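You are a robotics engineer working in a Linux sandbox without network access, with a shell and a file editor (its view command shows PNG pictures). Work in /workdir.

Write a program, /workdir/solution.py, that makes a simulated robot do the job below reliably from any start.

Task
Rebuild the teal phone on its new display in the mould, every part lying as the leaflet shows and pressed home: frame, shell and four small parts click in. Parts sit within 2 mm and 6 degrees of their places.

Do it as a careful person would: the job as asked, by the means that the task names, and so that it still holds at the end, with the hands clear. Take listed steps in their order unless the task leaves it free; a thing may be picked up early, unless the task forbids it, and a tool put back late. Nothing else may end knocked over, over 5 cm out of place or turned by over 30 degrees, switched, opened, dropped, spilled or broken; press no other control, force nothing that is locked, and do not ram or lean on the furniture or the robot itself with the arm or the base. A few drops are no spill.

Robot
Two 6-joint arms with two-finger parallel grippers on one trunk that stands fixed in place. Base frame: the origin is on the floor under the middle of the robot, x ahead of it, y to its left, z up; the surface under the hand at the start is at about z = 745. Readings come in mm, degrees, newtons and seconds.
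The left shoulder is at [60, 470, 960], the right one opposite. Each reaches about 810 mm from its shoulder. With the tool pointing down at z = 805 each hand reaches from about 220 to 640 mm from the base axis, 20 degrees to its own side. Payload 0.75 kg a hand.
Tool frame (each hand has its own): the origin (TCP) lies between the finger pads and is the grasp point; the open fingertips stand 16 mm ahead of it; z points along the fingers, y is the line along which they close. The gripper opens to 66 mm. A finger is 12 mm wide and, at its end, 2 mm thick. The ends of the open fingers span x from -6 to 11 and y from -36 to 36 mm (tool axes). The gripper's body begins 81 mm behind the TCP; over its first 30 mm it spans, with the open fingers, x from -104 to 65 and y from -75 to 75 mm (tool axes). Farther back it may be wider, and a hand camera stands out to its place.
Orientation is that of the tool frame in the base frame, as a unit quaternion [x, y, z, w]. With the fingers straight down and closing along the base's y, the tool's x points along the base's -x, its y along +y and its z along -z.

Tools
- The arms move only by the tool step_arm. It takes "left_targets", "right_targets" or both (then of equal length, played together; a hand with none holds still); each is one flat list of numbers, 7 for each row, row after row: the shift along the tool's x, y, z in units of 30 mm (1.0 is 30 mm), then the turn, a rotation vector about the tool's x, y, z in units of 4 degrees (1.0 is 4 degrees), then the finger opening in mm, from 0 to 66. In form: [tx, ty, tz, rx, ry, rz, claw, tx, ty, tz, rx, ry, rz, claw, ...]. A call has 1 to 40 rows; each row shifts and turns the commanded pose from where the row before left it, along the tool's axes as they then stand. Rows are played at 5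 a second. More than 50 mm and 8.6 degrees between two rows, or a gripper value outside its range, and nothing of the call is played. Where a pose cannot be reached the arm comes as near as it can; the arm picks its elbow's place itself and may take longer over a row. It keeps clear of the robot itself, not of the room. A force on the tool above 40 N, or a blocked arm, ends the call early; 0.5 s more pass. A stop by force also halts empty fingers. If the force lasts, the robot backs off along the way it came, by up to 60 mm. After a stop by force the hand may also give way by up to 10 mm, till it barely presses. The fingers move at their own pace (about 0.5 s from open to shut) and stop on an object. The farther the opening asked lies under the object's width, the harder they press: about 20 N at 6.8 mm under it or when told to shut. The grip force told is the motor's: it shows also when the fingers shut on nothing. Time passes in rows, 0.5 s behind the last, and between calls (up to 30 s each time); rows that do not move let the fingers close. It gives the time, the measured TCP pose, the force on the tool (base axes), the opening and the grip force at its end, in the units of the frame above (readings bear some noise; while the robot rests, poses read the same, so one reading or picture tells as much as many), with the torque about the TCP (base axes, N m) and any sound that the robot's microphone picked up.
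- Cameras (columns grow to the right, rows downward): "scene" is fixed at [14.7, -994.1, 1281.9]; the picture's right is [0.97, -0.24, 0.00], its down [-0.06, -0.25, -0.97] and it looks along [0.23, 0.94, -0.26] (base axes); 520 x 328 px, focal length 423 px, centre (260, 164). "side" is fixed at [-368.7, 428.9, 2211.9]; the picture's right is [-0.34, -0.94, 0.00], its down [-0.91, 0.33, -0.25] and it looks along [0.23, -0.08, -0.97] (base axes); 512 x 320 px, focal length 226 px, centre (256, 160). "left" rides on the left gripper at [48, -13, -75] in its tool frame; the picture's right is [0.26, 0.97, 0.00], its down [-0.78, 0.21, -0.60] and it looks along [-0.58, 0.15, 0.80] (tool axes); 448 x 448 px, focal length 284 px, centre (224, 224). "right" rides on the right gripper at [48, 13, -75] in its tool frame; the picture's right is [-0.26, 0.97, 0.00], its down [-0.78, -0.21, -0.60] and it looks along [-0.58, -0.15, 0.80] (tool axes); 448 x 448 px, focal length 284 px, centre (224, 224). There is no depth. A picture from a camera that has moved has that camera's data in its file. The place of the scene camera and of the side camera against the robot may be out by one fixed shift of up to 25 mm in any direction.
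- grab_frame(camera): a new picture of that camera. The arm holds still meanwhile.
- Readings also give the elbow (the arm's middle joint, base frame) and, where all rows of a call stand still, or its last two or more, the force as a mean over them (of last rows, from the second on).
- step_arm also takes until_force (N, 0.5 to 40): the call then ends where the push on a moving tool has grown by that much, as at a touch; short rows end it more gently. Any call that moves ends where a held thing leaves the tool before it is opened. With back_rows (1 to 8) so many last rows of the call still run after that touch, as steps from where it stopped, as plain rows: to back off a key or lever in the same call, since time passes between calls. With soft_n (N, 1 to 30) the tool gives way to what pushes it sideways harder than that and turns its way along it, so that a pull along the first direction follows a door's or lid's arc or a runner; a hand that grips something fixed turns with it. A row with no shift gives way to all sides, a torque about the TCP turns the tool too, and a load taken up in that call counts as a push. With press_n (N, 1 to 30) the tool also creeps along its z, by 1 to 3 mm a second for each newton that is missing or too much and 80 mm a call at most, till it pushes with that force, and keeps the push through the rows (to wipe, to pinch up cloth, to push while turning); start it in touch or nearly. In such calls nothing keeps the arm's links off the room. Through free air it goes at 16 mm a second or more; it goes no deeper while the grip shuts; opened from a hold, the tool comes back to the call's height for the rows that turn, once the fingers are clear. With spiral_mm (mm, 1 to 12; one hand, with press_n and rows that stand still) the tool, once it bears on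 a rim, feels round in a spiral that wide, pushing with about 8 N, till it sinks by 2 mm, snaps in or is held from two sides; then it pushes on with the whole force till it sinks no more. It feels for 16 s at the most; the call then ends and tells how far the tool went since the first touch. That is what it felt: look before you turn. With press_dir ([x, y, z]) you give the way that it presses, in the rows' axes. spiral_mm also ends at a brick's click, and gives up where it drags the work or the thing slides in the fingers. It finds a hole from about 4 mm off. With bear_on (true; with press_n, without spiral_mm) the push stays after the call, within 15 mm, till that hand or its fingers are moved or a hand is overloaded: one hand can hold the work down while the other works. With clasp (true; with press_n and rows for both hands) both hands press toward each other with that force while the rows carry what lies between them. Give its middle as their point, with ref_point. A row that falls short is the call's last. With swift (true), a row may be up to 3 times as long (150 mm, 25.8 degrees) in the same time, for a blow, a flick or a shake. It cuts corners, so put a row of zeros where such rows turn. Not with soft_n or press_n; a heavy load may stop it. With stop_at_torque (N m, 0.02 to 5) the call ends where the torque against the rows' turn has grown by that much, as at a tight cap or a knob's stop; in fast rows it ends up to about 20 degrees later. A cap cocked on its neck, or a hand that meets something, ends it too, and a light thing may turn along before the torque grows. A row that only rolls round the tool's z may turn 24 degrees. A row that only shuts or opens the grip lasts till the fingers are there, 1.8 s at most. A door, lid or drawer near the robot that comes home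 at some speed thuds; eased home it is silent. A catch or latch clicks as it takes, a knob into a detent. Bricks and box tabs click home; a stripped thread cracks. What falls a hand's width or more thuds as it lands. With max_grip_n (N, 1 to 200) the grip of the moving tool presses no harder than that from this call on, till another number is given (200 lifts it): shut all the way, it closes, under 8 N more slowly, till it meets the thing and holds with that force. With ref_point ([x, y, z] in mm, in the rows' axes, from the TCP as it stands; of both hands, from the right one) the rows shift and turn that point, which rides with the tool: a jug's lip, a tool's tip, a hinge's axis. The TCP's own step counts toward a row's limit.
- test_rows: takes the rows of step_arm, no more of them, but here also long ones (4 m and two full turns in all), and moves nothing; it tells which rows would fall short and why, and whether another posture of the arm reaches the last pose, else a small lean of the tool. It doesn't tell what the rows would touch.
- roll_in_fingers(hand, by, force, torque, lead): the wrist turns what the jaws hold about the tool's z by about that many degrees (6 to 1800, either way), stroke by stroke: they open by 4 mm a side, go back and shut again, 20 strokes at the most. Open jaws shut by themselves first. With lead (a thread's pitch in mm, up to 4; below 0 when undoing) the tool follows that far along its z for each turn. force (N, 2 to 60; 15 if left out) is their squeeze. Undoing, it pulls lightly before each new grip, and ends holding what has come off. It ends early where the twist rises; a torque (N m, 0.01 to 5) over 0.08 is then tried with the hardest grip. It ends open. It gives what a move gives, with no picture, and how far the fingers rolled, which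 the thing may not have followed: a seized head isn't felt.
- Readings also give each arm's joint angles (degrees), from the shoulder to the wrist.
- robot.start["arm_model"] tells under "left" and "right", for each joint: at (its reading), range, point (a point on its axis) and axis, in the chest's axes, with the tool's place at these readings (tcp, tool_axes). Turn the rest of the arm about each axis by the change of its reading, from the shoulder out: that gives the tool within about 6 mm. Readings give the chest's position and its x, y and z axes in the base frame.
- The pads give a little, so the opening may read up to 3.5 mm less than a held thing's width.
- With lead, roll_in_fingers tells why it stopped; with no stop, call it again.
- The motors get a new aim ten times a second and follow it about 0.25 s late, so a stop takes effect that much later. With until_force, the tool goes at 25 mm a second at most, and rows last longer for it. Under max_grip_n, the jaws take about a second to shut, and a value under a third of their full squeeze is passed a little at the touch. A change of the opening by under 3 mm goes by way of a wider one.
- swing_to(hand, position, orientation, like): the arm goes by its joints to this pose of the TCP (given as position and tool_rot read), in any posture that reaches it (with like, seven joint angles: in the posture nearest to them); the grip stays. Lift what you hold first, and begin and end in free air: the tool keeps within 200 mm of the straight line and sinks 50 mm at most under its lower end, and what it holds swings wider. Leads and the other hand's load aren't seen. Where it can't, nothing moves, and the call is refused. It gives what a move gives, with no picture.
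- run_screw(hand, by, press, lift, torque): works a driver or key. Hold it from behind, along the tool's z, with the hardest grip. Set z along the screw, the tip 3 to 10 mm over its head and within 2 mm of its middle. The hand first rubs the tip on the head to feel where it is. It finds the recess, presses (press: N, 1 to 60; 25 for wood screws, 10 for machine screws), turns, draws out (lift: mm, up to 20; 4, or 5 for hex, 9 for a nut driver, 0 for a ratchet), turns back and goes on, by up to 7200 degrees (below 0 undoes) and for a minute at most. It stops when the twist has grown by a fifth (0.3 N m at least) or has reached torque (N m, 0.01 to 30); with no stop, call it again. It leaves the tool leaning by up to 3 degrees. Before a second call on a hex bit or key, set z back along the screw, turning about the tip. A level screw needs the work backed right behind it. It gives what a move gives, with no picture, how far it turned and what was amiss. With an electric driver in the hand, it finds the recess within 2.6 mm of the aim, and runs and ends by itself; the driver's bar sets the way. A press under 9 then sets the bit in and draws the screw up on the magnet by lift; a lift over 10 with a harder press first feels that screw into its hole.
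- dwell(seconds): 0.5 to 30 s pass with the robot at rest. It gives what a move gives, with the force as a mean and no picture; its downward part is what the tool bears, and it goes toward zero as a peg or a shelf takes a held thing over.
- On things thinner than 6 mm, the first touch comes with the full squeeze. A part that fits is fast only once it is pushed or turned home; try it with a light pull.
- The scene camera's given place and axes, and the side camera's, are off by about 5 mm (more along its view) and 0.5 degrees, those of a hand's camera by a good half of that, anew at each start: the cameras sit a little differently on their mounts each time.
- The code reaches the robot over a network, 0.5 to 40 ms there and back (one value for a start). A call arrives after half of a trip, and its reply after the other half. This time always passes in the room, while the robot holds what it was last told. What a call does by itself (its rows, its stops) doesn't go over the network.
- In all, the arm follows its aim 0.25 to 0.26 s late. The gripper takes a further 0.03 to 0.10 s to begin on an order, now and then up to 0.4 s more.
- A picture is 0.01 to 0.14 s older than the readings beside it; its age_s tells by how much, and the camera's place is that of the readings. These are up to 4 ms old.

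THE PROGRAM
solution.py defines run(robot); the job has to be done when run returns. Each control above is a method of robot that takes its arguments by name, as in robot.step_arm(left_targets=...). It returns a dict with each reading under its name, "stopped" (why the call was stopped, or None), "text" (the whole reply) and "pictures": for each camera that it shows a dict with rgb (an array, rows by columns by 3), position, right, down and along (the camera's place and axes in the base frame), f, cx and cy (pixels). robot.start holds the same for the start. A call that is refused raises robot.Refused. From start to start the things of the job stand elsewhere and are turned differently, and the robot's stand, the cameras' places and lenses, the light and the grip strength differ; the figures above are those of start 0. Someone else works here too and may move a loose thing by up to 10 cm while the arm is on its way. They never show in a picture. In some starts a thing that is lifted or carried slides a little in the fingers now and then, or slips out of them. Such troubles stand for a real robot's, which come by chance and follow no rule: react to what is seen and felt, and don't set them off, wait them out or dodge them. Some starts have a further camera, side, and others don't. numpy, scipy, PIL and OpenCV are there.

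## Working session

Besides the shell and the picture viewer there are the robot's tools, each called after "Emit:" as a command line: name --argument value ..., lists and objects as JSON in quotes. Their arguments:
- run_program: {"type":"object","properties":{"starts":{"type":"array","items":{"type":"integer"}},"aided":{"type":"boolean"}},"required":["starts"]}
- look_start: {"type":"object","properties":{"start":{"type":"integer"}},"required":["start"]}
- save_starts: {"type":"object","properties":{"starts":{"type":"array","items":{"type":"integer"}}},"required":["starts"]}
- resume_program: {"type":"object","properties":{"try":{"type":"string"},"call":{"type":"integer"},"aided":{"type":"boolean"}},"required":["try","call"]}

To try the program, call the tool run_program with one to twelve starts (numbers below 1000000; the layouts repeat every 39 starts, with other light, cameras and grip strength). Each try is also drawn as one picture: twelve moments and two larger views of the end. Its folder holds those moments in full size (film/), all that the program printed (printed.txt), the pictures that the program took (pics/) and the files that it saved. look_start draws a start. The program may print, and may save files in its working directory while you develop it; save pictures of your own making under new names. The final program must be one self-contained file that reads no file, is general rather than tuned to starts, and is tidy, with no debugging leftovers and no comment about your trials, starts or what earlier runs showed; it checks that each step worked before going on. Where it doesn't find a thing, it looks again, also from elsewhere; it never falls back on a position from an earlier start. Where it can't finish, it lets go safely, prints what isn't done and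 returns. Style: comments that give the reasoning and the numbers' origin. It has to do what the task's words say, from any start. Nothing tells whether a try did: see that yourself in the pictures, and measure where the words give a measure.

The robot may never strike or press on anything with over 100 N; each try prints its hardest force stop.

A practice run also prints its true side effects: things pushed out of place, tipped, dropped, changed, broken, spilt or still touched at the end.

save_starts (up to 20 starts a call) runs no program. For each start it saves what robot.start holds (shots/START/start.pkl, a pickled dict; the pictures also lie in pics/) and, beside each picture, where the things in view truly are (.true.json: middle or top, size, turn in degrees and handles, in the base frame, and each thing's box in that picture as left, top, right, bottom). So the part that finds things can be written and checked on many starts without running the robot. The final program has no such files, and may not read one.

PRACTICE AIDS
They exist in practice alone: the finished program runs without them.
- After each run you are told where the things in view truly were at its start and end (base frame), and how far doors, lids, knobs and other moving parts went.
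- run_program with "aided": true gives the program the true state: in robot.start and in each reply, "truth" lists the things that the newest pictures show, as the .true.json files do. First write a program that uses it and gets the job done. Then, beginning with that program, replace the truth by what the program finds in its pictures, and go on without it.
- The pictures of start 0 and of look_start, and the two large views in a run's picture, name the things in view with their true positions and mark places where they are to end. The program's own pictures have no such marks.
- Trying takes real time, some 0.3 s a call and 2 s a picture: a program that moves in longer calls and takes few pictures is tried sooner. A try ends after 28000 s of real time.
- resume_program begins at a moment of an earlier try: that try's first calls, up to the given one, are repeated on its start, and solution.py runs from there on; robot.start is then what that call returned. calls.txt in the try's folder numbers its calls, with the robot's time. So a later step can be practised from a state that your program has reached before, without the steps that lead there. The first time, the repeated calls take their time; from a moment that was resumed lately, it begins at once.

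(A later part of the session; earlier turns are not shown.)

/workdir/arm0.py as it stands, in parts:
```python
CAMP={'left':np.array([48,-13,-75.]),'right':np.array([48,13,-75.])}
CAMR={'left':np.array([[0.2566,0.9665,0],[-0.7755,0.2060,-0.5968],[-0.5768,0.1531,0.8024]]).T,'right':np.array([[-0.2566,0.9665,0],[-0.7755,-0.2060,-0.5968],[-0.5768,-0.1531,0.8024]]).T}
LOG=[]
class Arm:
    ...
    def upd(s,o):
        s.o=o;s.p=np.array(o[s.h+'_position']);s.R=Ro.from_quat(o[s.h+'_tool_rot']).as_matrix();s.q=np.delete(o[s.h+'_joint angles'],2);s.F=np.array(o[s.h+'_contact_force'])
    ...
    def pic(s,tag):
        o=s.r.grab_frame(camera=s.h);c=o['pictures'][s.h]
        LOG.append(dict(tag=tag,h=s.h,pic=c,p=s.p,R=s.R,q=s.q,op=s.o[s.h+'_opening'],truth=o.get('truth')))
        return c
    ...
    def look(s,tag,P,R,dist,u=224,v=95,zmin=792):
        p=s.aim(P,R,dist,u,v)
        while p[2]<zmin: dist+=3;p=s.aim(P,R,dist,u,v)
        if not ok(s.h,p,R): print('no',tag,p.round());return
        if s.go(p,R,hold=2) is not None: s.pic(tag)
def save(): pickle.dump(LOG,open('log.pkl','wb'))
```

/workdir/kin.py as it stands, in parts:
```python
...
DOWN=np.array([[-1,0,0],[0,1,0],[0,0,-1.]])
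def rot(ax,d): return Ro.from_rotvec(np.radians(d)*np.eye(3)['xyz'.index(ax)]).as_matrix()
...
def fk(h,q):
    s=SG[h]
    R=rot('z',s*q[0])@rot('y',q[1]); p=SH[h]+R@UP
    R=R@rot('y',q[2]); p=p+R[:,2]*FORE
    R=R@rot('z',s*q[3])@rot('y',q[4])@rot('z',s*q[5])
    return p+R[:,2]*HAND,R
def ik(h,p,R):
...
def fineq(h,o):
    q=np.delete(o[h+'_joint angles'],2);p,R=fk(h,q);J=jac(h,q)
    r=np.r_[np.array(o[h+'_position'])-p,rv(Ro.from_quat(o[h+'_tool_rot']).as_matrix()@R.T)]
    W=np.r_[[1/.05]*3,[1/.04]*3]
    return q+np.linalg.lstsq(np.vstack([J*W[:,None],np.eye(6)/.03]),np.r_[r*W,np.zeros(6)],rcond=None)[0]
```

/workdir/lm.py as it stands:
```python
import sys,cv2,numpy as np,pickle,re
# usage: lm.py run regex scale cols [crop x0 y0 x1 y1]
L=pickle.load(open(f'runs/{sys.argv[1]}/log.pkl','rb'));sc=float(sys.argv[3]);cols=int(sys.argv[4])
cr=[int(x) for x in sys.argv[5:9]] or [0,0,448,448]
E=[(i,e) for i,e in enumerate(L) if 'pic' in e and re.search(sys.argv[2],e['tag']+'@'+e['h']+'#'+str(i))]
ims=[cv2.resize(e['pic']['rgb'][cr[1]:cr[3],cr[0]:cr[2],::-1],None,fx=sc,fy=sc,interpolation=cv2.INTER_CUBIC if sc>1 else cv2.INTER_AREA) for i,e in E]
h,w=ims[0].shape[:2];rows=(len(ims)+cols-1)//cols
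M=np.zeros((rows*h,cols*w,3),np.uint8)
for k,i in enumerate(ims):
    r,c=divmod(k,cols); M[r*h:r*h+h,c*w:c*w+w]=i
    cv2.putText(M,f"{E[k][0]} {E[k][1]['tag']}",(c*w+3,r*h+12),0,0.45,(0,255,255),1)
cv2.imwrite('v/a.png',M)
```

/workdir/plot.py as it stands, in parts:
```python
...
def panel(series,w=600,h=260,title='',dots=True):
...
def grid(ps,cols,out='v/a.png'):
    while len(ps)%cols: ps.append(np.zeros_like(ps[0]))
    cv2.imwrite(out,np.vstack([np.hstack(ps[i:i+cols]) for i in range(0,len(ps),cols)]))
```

View /workdir/v/a.png

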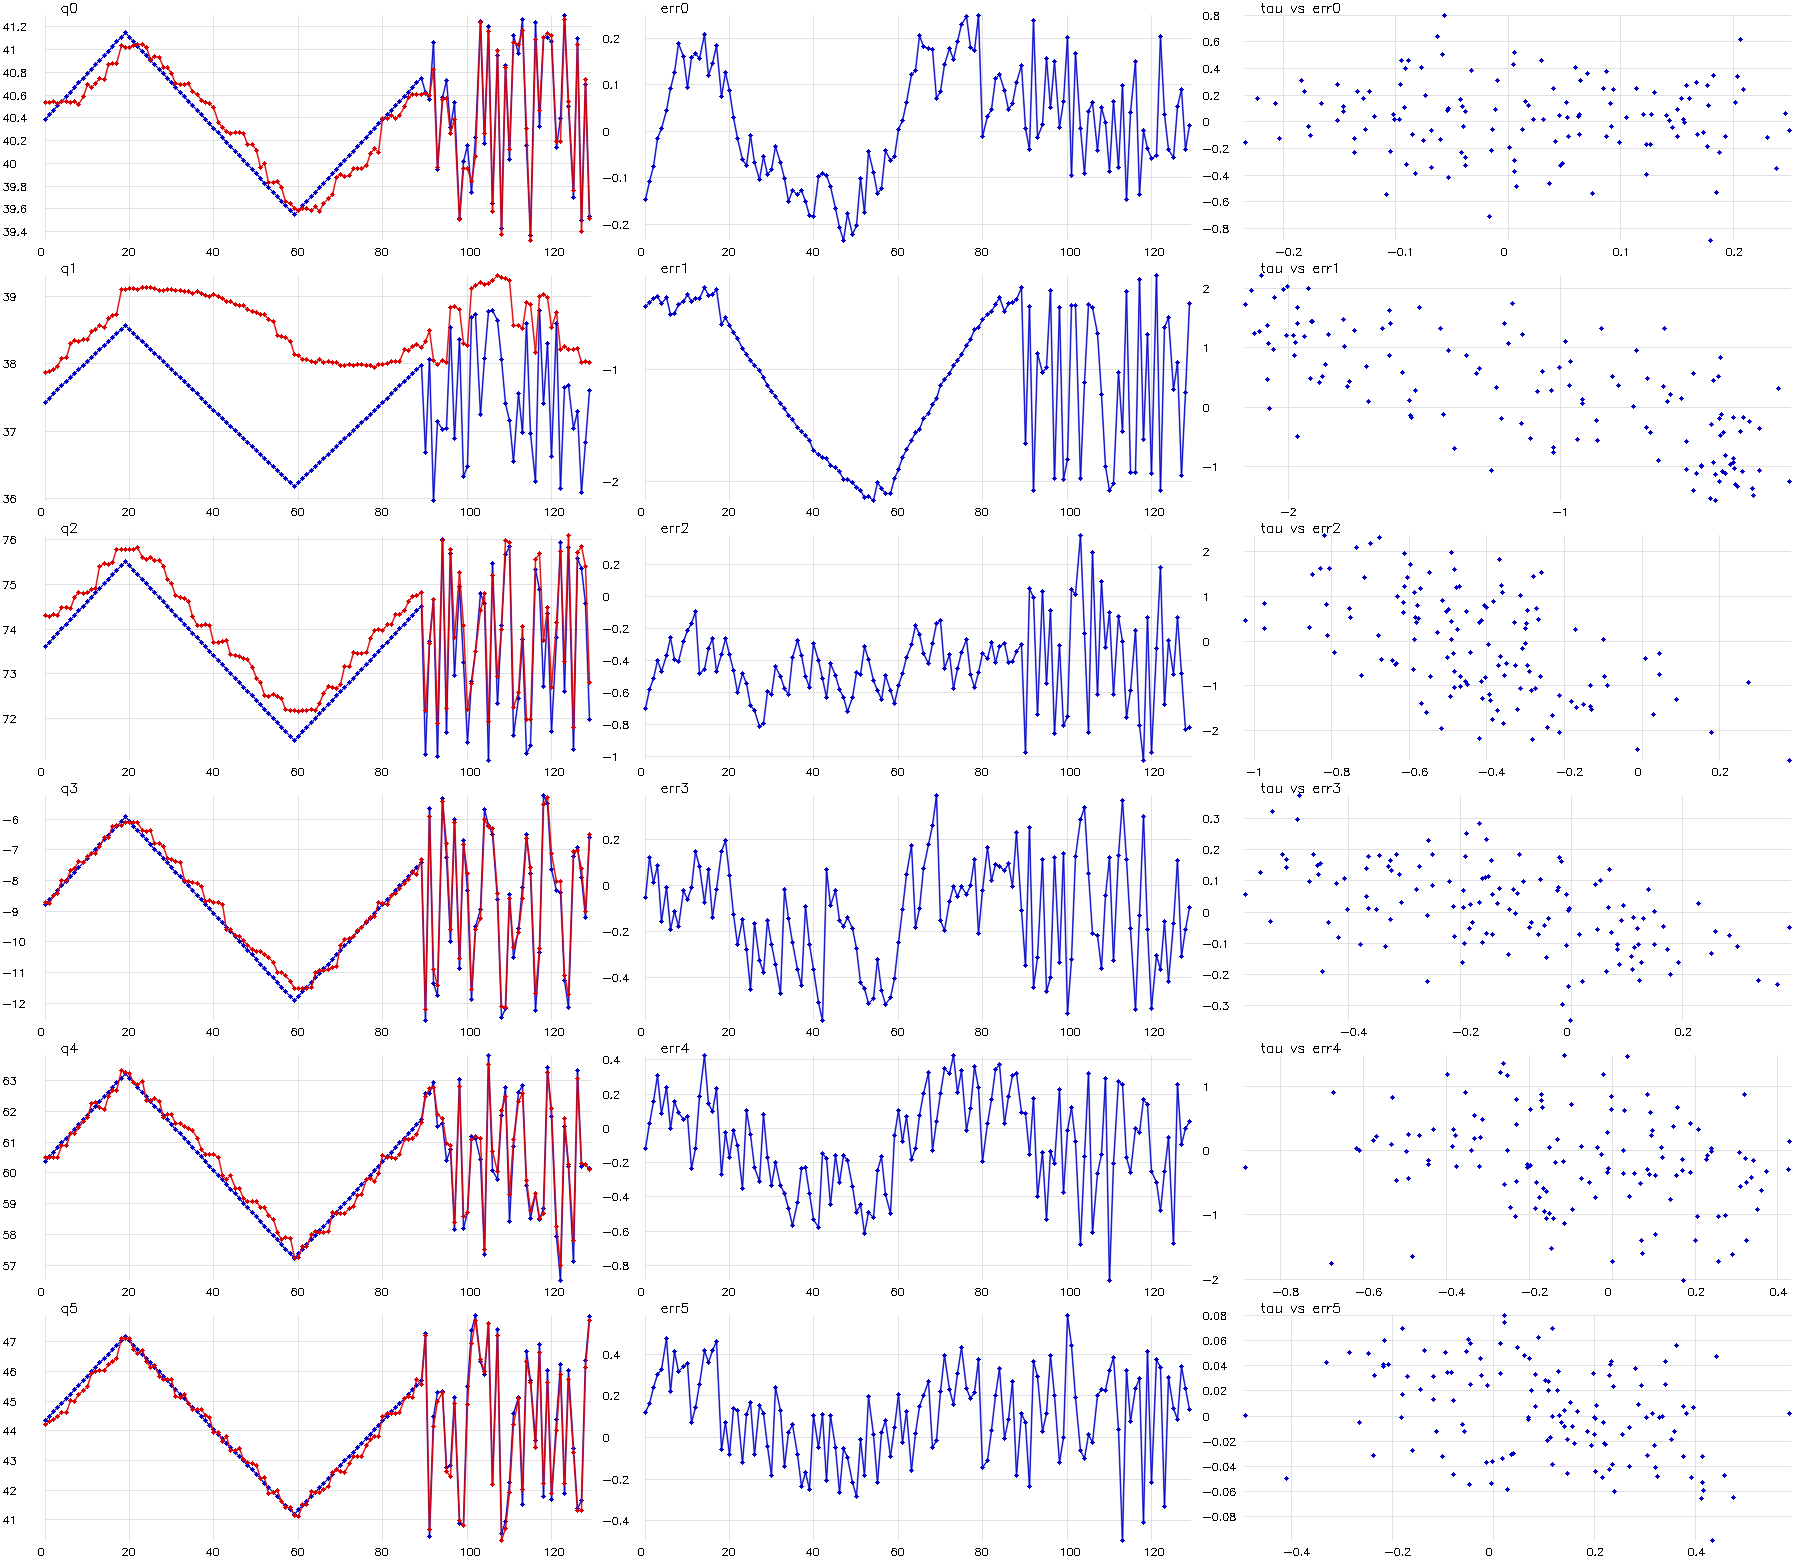

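```bash
cd /workdir; cat > e2.py <<'E'
def run(robot):
    t0=time.time()
    L=Arm(robot,'left')
    p=np.array([490,140,860.]);R=rot('y',-12)@DOWN
    o=robot.swing_to(hand='left',position=list(p),orientation=list(Ro.from_matrix(R).as_quat()));L.upd(o);L.cp=p;L.cR=R
    qc=ik('left',p,R)
    def go(d,**k):
        nonlocal qc
        qc=qc+d
        P,Q=fk('left',qc);L.go(P,Q,**k);LOG[-1]['qc']=qc
    for i in range(10): go(np.zeros(6))
    for j,st in ((0,.03),(2,.05),(4,.06),(1,.04)):
        for i in range(25): go(np.eye(6)[j]*st)
    for i in range(10): go(np.zeros(6))
    save()
E
cat kin.py arm0.py e2.py > solution.py; cat > an2.py <<'E'
from kin import *;from plot import *
import sys
ps=[]
L=[e for e in pickle.load(open(f'runs/{sys.argv[1]}/log.pkl','rb')) if 'qc' in e]
qc=np.array([e['qc'] for e in L]);q=np.array([fineq('left',e['o']) for e in L])
p=np.array([e['o']['left_position'] for e in L]);cp=np.array([e['cp'] for e in L])
n=np.arange(len(L))
for j in range(6):
    ps.append(panel([(n,qc[:,j]),(n,q[:,j])],title=f'q{j}'))
for j in range(3):ps.append(panel([(n,cp[:,j]),(n,p[:,j])],title=f'p{j}'))
grid(ps,3)
E
```

```text
(no output)
```

Emit:
run_program --starts '[31]'

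```text
start 31: the program ran to its end; ended at 88 s after 121 calls; force stops 0; side effects: none; picture: runs/007_start31/film.png
truly, at the start (base frame, mm): small display middle [468.0, 397.0, 759.0], turned -115.0 degrees; main board middle [620.0, -91.0, 759.0], turned -109.0 degrees; slim battery middle [578.0, -214.0, 760.0], turned -109.0 degrees; mid frame middle [549.0, 359.0, 760.0], turned -115.0 degrees; teal phone shell middle [631.0, 321.0, 762.0], turned -115.0 degrees; red phone middle [650.0, -675.0, 785.0], turned -90.0 degrees; yellow phone middle [650.0, -765.0, 785.0], turned -90.0 degrees; display mould middle [510.0, 105.0, 758.0], turned -90.0 degrees
truly, at the end (base frame, mm): small display middle [468.0, 397.0, 759.0], turned -115.0 degrees; main board middle [620.0, -91.0, 759.0], turned -109.0 degrees; slim battery middle [578.0, -214.0, 760.0], turned -109.0 degrees; mid frame middle [549.0, 359.0, 760.0], turned -115.0 degrees; teal phone shell middle [631.0, 321.0, 762.0], turned -115.0 degrees; display mould middle [510.0, 105.0, 758.0], turned -90.0 degrees; panel rest middle [549.0, 359.0, 751.0], turned -115.0 degrees; module rest middle [544.0, -142.0, 751.0], turned -109.0 degrees; phone leaflet middle [815.0, -10.0, 878.0], turned -87.0 degrees; red phone middle [650.0, -675.0, 785.0], turned -90.0 degrees; yellow phone middle [650.0, -765.0, 785.0], turned -90.0 degrees
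```

```bash
cd /workdir; python3 an2.py $(ls runs | tail -1)
```

```text
(no output)
```

View /workdir/v/a.png

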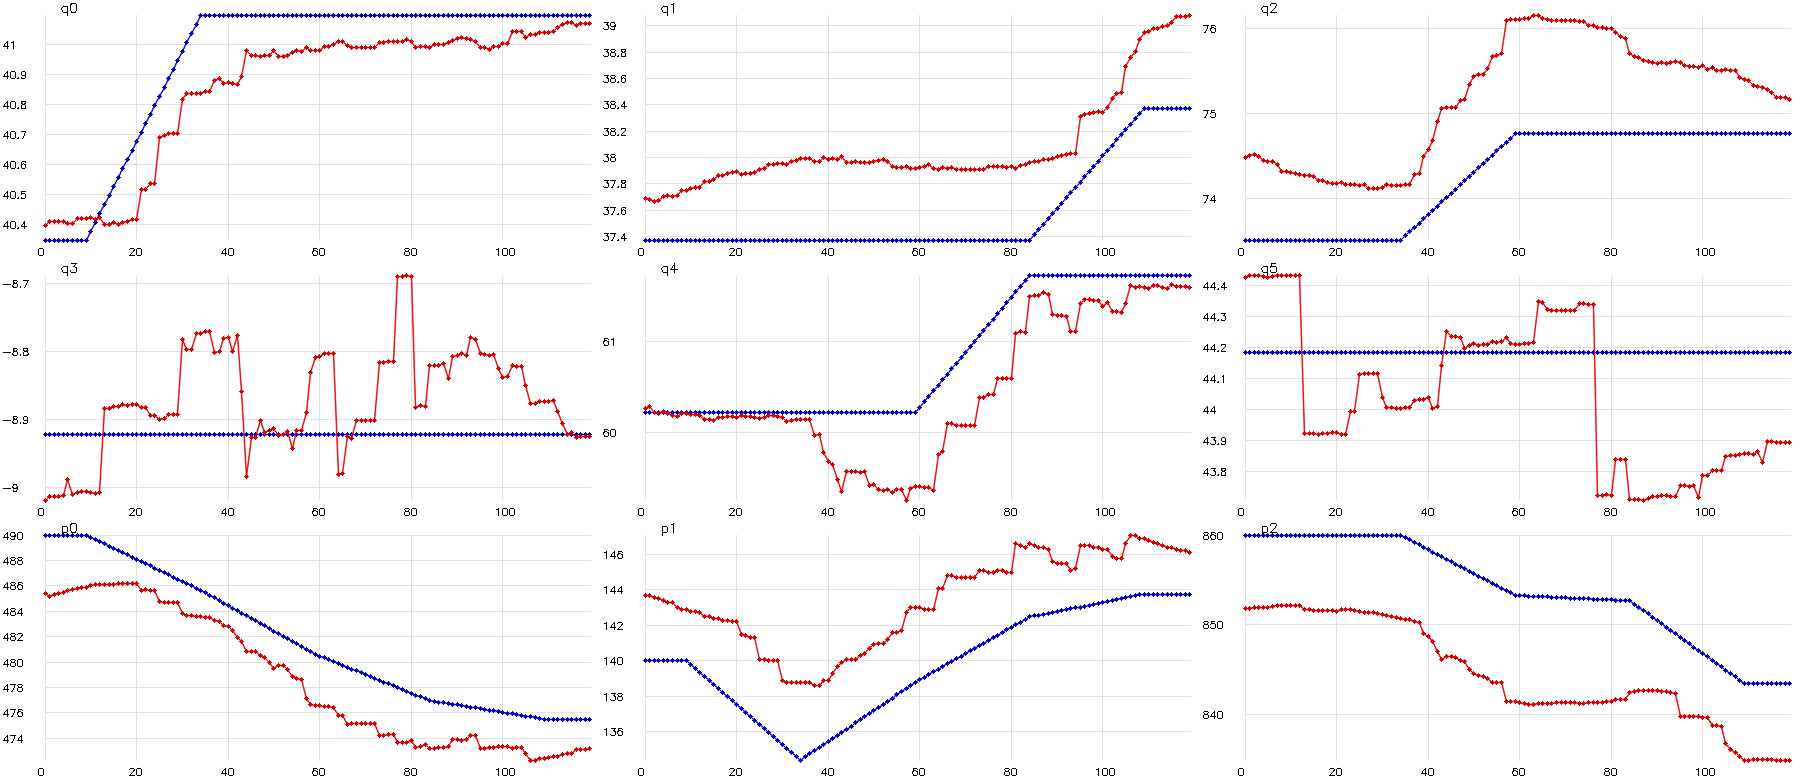

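```bash
cd /workdir; cat > e2.py <<'E'
def run(robot):
    t0=time.time()
    L=Arm(robot,'left')
    p=np.array([490,140,860.]);R=rot('y',-12)@DOWN
    o=robot.swing_to(hand='left',position=list(p),orientation=list(Ro.from_matrix(R).as_quat()));L.upd(o);L.cp=p;L.cR=R
    def go(P,Q,**k):
        L.go(P,Q,**k);LOG[-1]['qc']=ik('left',P,Q)
    for d,step in (([0,0,25],40),([0,0,25],5),([8,8,0],40),([2,2,0],40)):
        for i in range(10):
            L.go(p+d,R)
            go(p,R,step=step)
    for i in range(20):
        go(p,R@rot('z',3*(i%2)))
    for i in range(20):
        go(p+[0,0,-i],R)
    save()
E
cat kin.py arm0.py e2.py > solution.py
```

```text
(no output)
```

Emit:
run_program --starts '[31]'

```text
start 31: the program ran to its end; ended at 96 s after 121 calls; force stops 0; side effects: none; picture: runs/008_start31/film.png
truly, at the start (base frame, mm): small display middle [468.0, 397.0, 759.0], turned -115.0 degrees; main board middle [620.0, -91.0, 759.0], turned -109.0 degrees; slim battery middle [578.0, -214.0, 760.0], turned -109.0 degrees; mid frame middle [549.0, 359.0, 760.0], turned -115.0 degrees; teal phone shell middle [631.0, 321.0, 762.0], turned -115.0 degrees; red phone middle [650.0, -675.0, 785.0], turned -90.0 degrees; yellow phone middle [650.0, -765.0, 785.0], turned -90.0 degrees; display mould middle [510.0, 105.0, 758.0], turned -90.0 degrees
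truly, at the end (base frame, mm): small display middle [468.0, 397.0, 759.0], turned -115.0 degrees; main board middle [620.0, -91.0, 759.0], turned -109.0 degrees; slim battery middle [578.0, -214.0, 760.0], turned -109.0 degrees; mid frame middle [549.0, 359.0, 760.0], turned -115.0 degrees; teal phone shell middle [631.0, 321.0, 762.0], turned -115.0 degrees; display mould middle [510.0, 105.0, 758.0], turned -90.0 degrees; panel rest middle [549.0, 359.0, 751.0], turned -115.0 degrees; module rest middle [544.0, -142.0, 751.0], turned -109.0 degrees; phone leaflet middle [815.0, -10.0, 878.0], turned -87.0 degrees; red phone middle [650.0, -675.0, 785.0], turned -90.0 degrees; yellow phone middle [650.0, -765.0, 785.0], turned -90.0 degrees
```

```bash
cd /workdir; python3 an2.py $(ls runs | tail -1)
```

```text
(no output)
```

View /workdir/v/a.png

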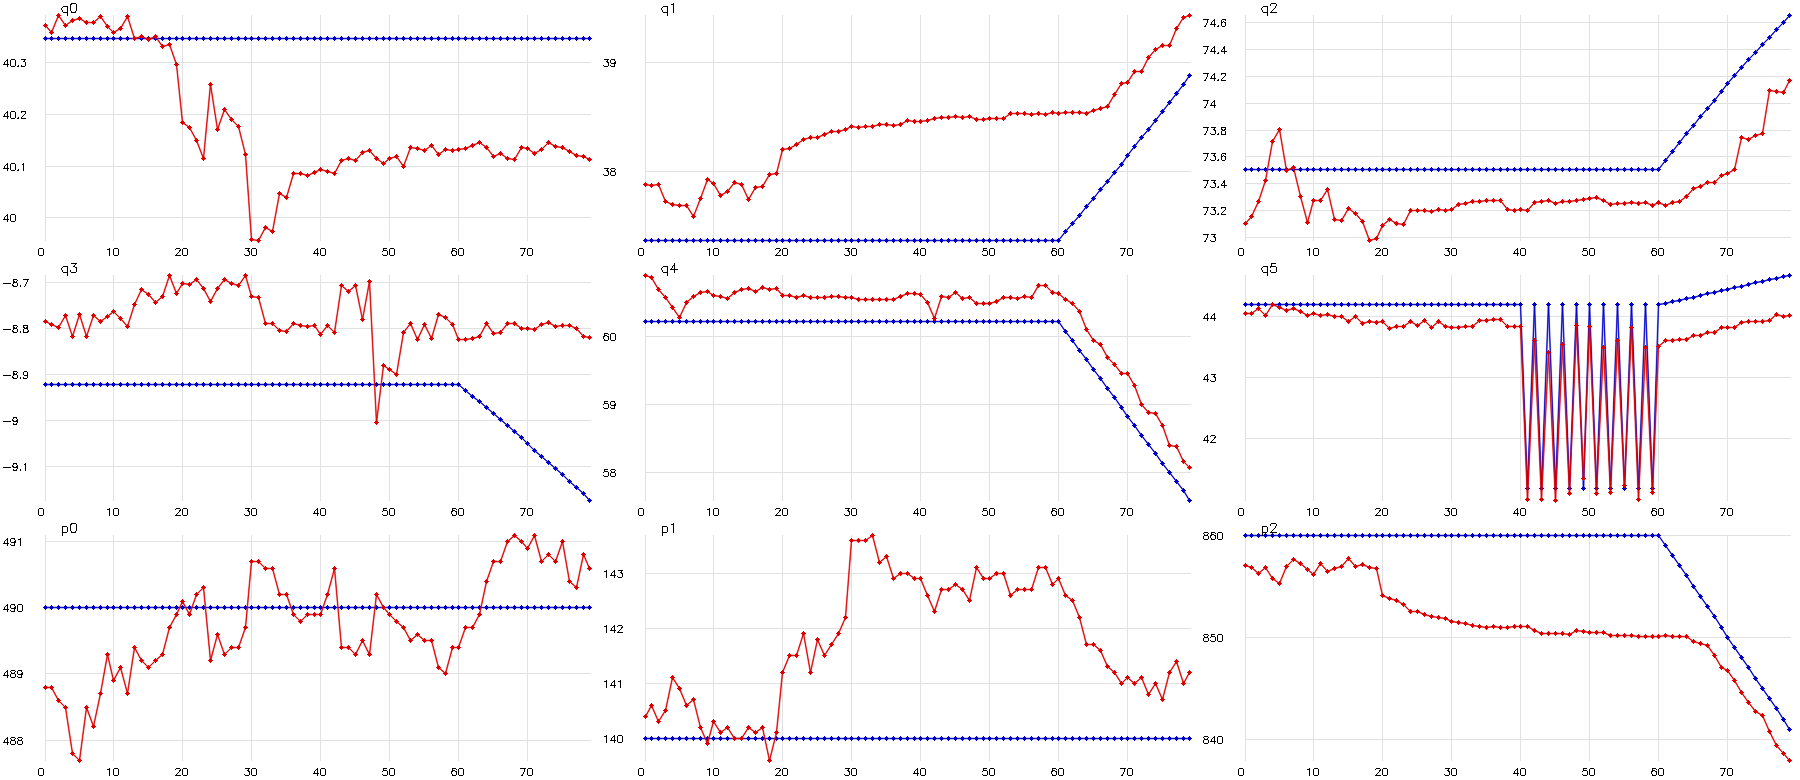

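```bash
cd /workdir
python3 - <<'E'
import pickle,cv2,numpy as np
L=pickle.load(open('runs/005_start12/log.pkl','rb'))
ims=[]
for e in L:
    if e.get('tag','') in('fing66','fing35','fing8','fing0') and e['h']=='left':
        print(e['tag'],e['op'])
        im=(255*(e['pic']['rgb'][...,::-1]/255.)**.5).astype(np.uint8)
        ims.append(cv2.resize(im[100:],None,fx=2,fy=2,interpolation=cv2.INTER_CUBIC))
cv2.imwrite('v/a.png',np.vstack([np.hstack(ims[:2]),np.hstack(ims[2:])]))
E
```

```text
fing35 35.2
fing8 8.3
fing0 0.1
fing66 65.5
```

View /workdir/v/a.png

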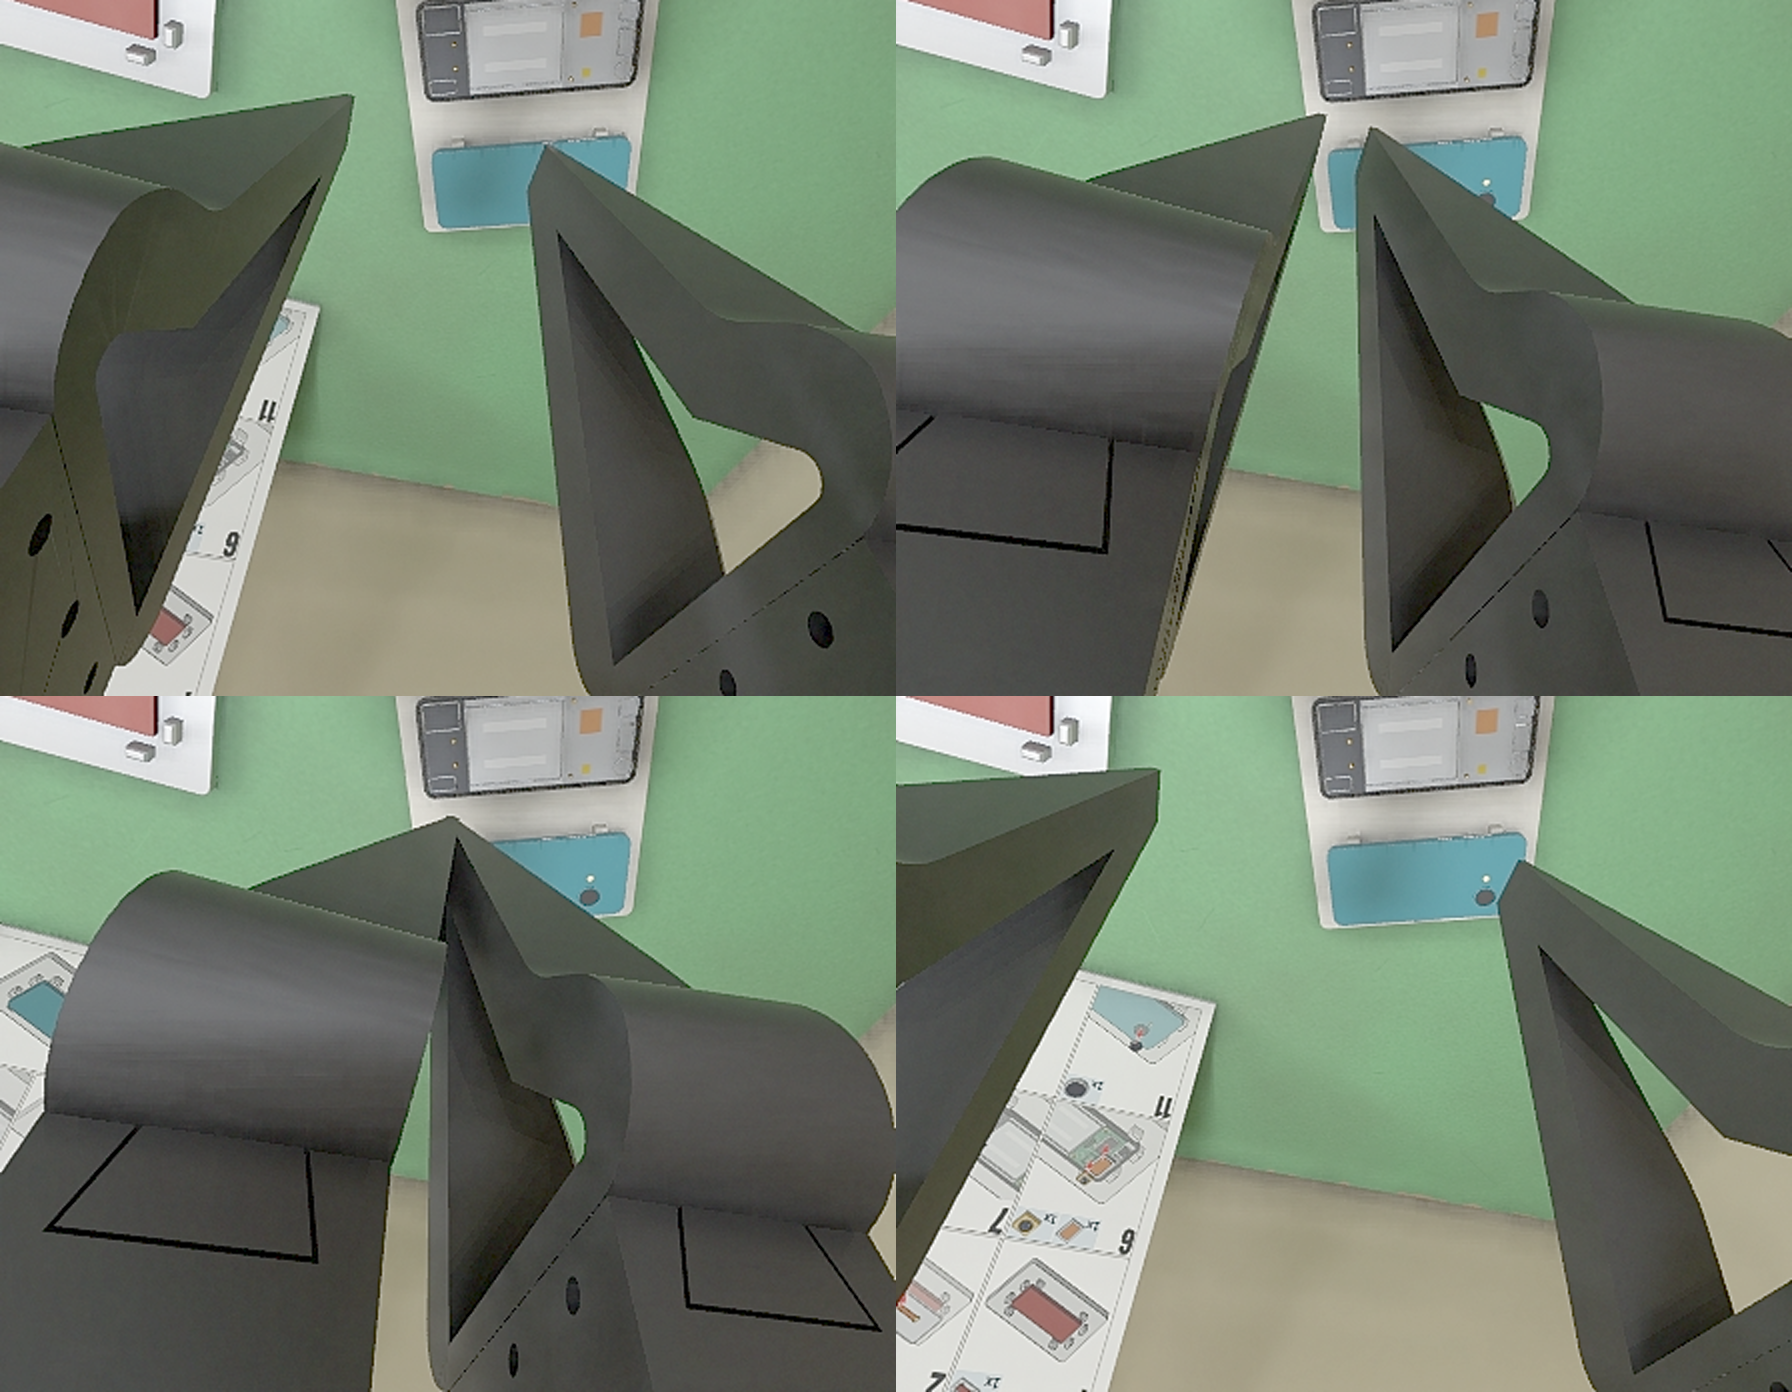

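```bash
cd /workdir; python3 - <<'E'
from kin import *
exec(open('arm0.py').read())
def tri(obs):
    A=np.zeros((3,3));b=np.zeros(3)
    for y,u,v in obs:
        d=CAMR['left']@[(u-224)/284.3,(v-224)/284.3,1];d/=np.linalg.norm(d)
        M=np.eye(3)-np.outer(d,d);A+=M;b+=M@(CAMP['left']-[0,y,0])
    return np.linalg.solve(A,b).round(1)
print('L A',tri([(-32.75,131.5,136.5),(-17.6,176.5,147.5),(-4.15,214.5,157.5)]))
print('L B',tri([(-32.75,131,163),(-17.6,173.5,174)]))
print('R A',tri([(32.75,311.5,181.5),(17.6,273,172),(4.15,237,163.5)]))
print('R B',tri([(32.75,301,204),(17.6,264,196),(4.15,231,187)]))
print('R holetip',tri([(32.75,321.5,224),(17.6,279,215.5),(4.15,239.5,206.5)]))
print('R holebottom',tri([(32.75,368.5,439),(17.6,306.5,432),(4.15,248.5,426)]))
print('R knee',tri([(32.75,414.5,320),(17.6,347,308),(4.15,282,297)]))
E
python3 lm.py 005_start12 '^(frame_o(-90|90|45)_|mould(15|-90)_55)' 2 2 0 0 448 240
```

```text
L A [ 7.9 -1.6 18.8]
L B [-1.7 -1.  18.1]
R A [ 7.9 -1.7 18.5]
R B [-2.5 -1.1 19.2]
R holetip [1.3 0.4 1.3]
R holebottom [-18.7   5.9 -52.2]
R knee [  9.7   4.2 -40.5]
```

View /workdir/v/a.png

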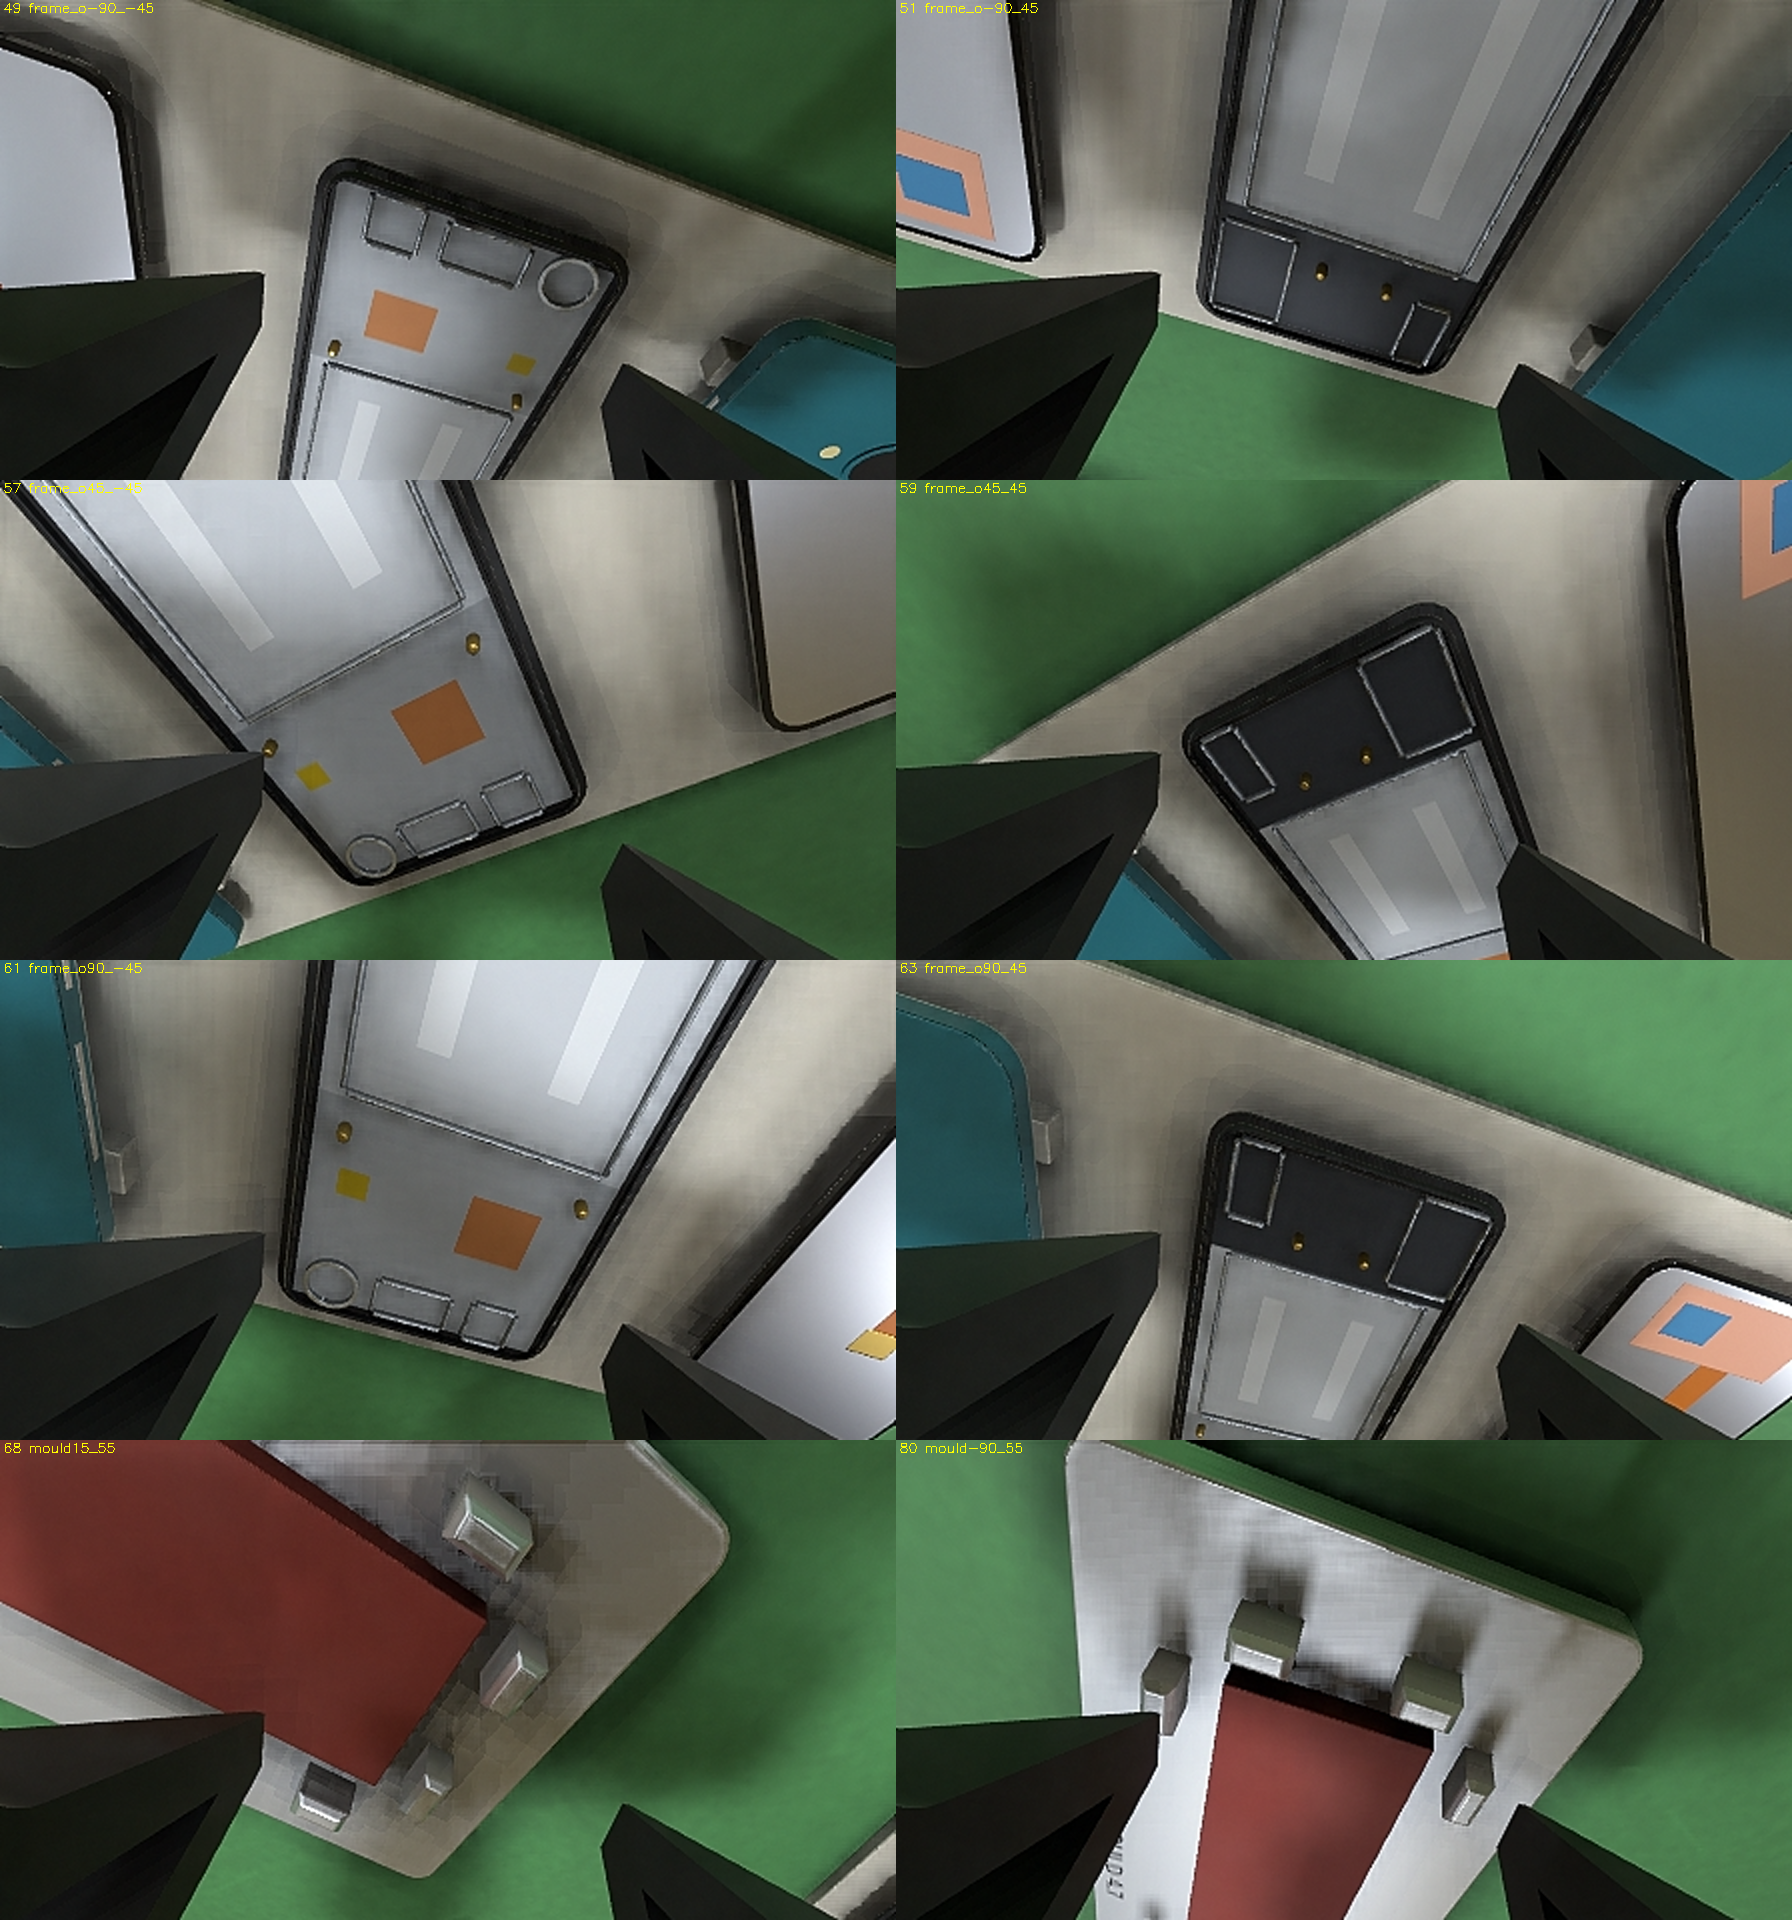

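```bash
cd /workdir; python3 - <<'E'
import pickle,cv2,numpy as np
for h in('left','right'):
  o=[]
  for s in range(39):
    g=pickle.load(open(f'shots/{s}/start.pkl','rb'))['pictures'][h]['rgb'].astype(np.float32).mean(2)
    m=lambda g:np.hypot(cv2.Sobel(g,-1,1,0),cv2.Sobel(g,-1,0,1))
    a=m(g);b=m(cv2.GaussianBlur(g,(0,0),2));k=b>np.percentile(b,98)
    o.append((round(float(np.median(cv2.dilate(a,np.ones((3,3)))[k]/cv2.dilate(b,np.ones((3,3)))[k])),2),s))
  print(h,sorted(o,reverse=True))
E
cat >> arm0.py <<'E'
def swing(A,p,R):
    p=np.array(p,float)
    o=A.r.swing_to(hand=A.h,position=[float(x) for x in p],orientation=[float(x) for x in Ro.from_matrix(R).as_quat()]);A.upd(o);A.cp=p;A.cR=R
PL={'vib':(-78,-78),'ear':(-32,-78),'selfie':(14,-78),'jack':(66,-78),'glass':(80,-22),'speaker':(28,-22),'shield':(-26,-22),'cam':(-78,-22),'main':(-72,56),'charge':(-16,56),'batt':(58,56)}
E
cat > e3.py <<'E'
def run(robot):
    L=Arm(robot,'left');Rr=Arm(robot,'right')
    T={t['name']:t for t in robot.start['truth']}
    m=T['module rest'];c=np.array(m['centre'])+[0,0,9];Rt=rot('z',m['yaw'])
    swing(L,[300,330,1000],DOWN);L.pic('edge')
    for op in (50,35,20,10,66):
        L.go(L.cp,op=op,hold=4);L.pic(f'fing{op}')
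    swing(Rr,[330,-100,1000],DOWN);Rr.pic('edge')
    for op in (50,35,20,10,66):
        Rr.go(Rr.cp,op=op,hold=4);Rr.pic(f'fing{op}')
    Rr.go([330,-60,900],rot('z',150)@rot('y',10)@DOWN);Rr.pic('edge')
    for yaw,lean,v in ((15,0,100),(105,0,100),(-75,0,100),(195,8,120),(50,-25,170)):
        R=rot('z',yaw)@rot('y',lean)@DOWN
        Rr.go([420,-200,900],rot('z',60)@DOWN);Rr.go([420,-200,900],R)
        Rr.look(f'tray_{yaw}',c,R,240,v=110)
        for n,xy in PL.items():
            Rr.look(f'{n}_{yaw}',c+Rt@[xy[0],xy[1],0],R,100,v=v,zmin=808)
    Rr.go([420,-200,900])
    save()
E
cat kin.py arm0.py e3.py > solution.py
```

```text
left [(3.47, 34), (3.46, 22), (3.45, 37), (3.3, 12), (3.29, 30), (3.28, 16), (3.25, 31), (3.16, 8), (3.15, 0), (3.12, 18), (3.04, 38), (2.99, 28), (2.98, 15), (2.95, 23), (2.88, 14), (2.84, 10), (2.83, 35), (2.83, 24), (2.81, 25), (2.81, 7), (2.78, 9), (2.78, 4), (2.77, 3), (2.76, 2), (2.75, 29), (2.75, 5), (2.71, 27), (2.69, 17), (2.65, 1), (2.6, 32), (2.53, 20), (2.5, 36), (2.37, 13), (2.3, 21), (2.22, 11), (2.15, 33), (2.14, 26), (2.09, 6), (2.06, 19)]
right [(3.51, 29), (3.33, 28), (3.31, 22), (3.31, 12), (3.26, 17), (3.26, 11), (3.23, 38), (3.23, 37), (3.23, 21), (3.16, 33), (3.14, 8), (3.13, 10), (3.11, 35), (3.04, 2), (3.04, 1), (3.01, 36), (2.97, 15), (2.89, 24), (2.85, 34), (2.84, 14), (2.82, 25), (2.8, 26), (2.76, 31), (2.71, 23), (2.69, 16), (2.69, 6), (2.67, 3), (2.62, 4), (2.57, 18), (2.43, 19), (2.3, 20), (2.27, 32), (2.27, 13), (2.24, 0), (2.21, 27), (2.13, 30), (2.1, 9), (2.04, 5), (1.97, 7)]
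```

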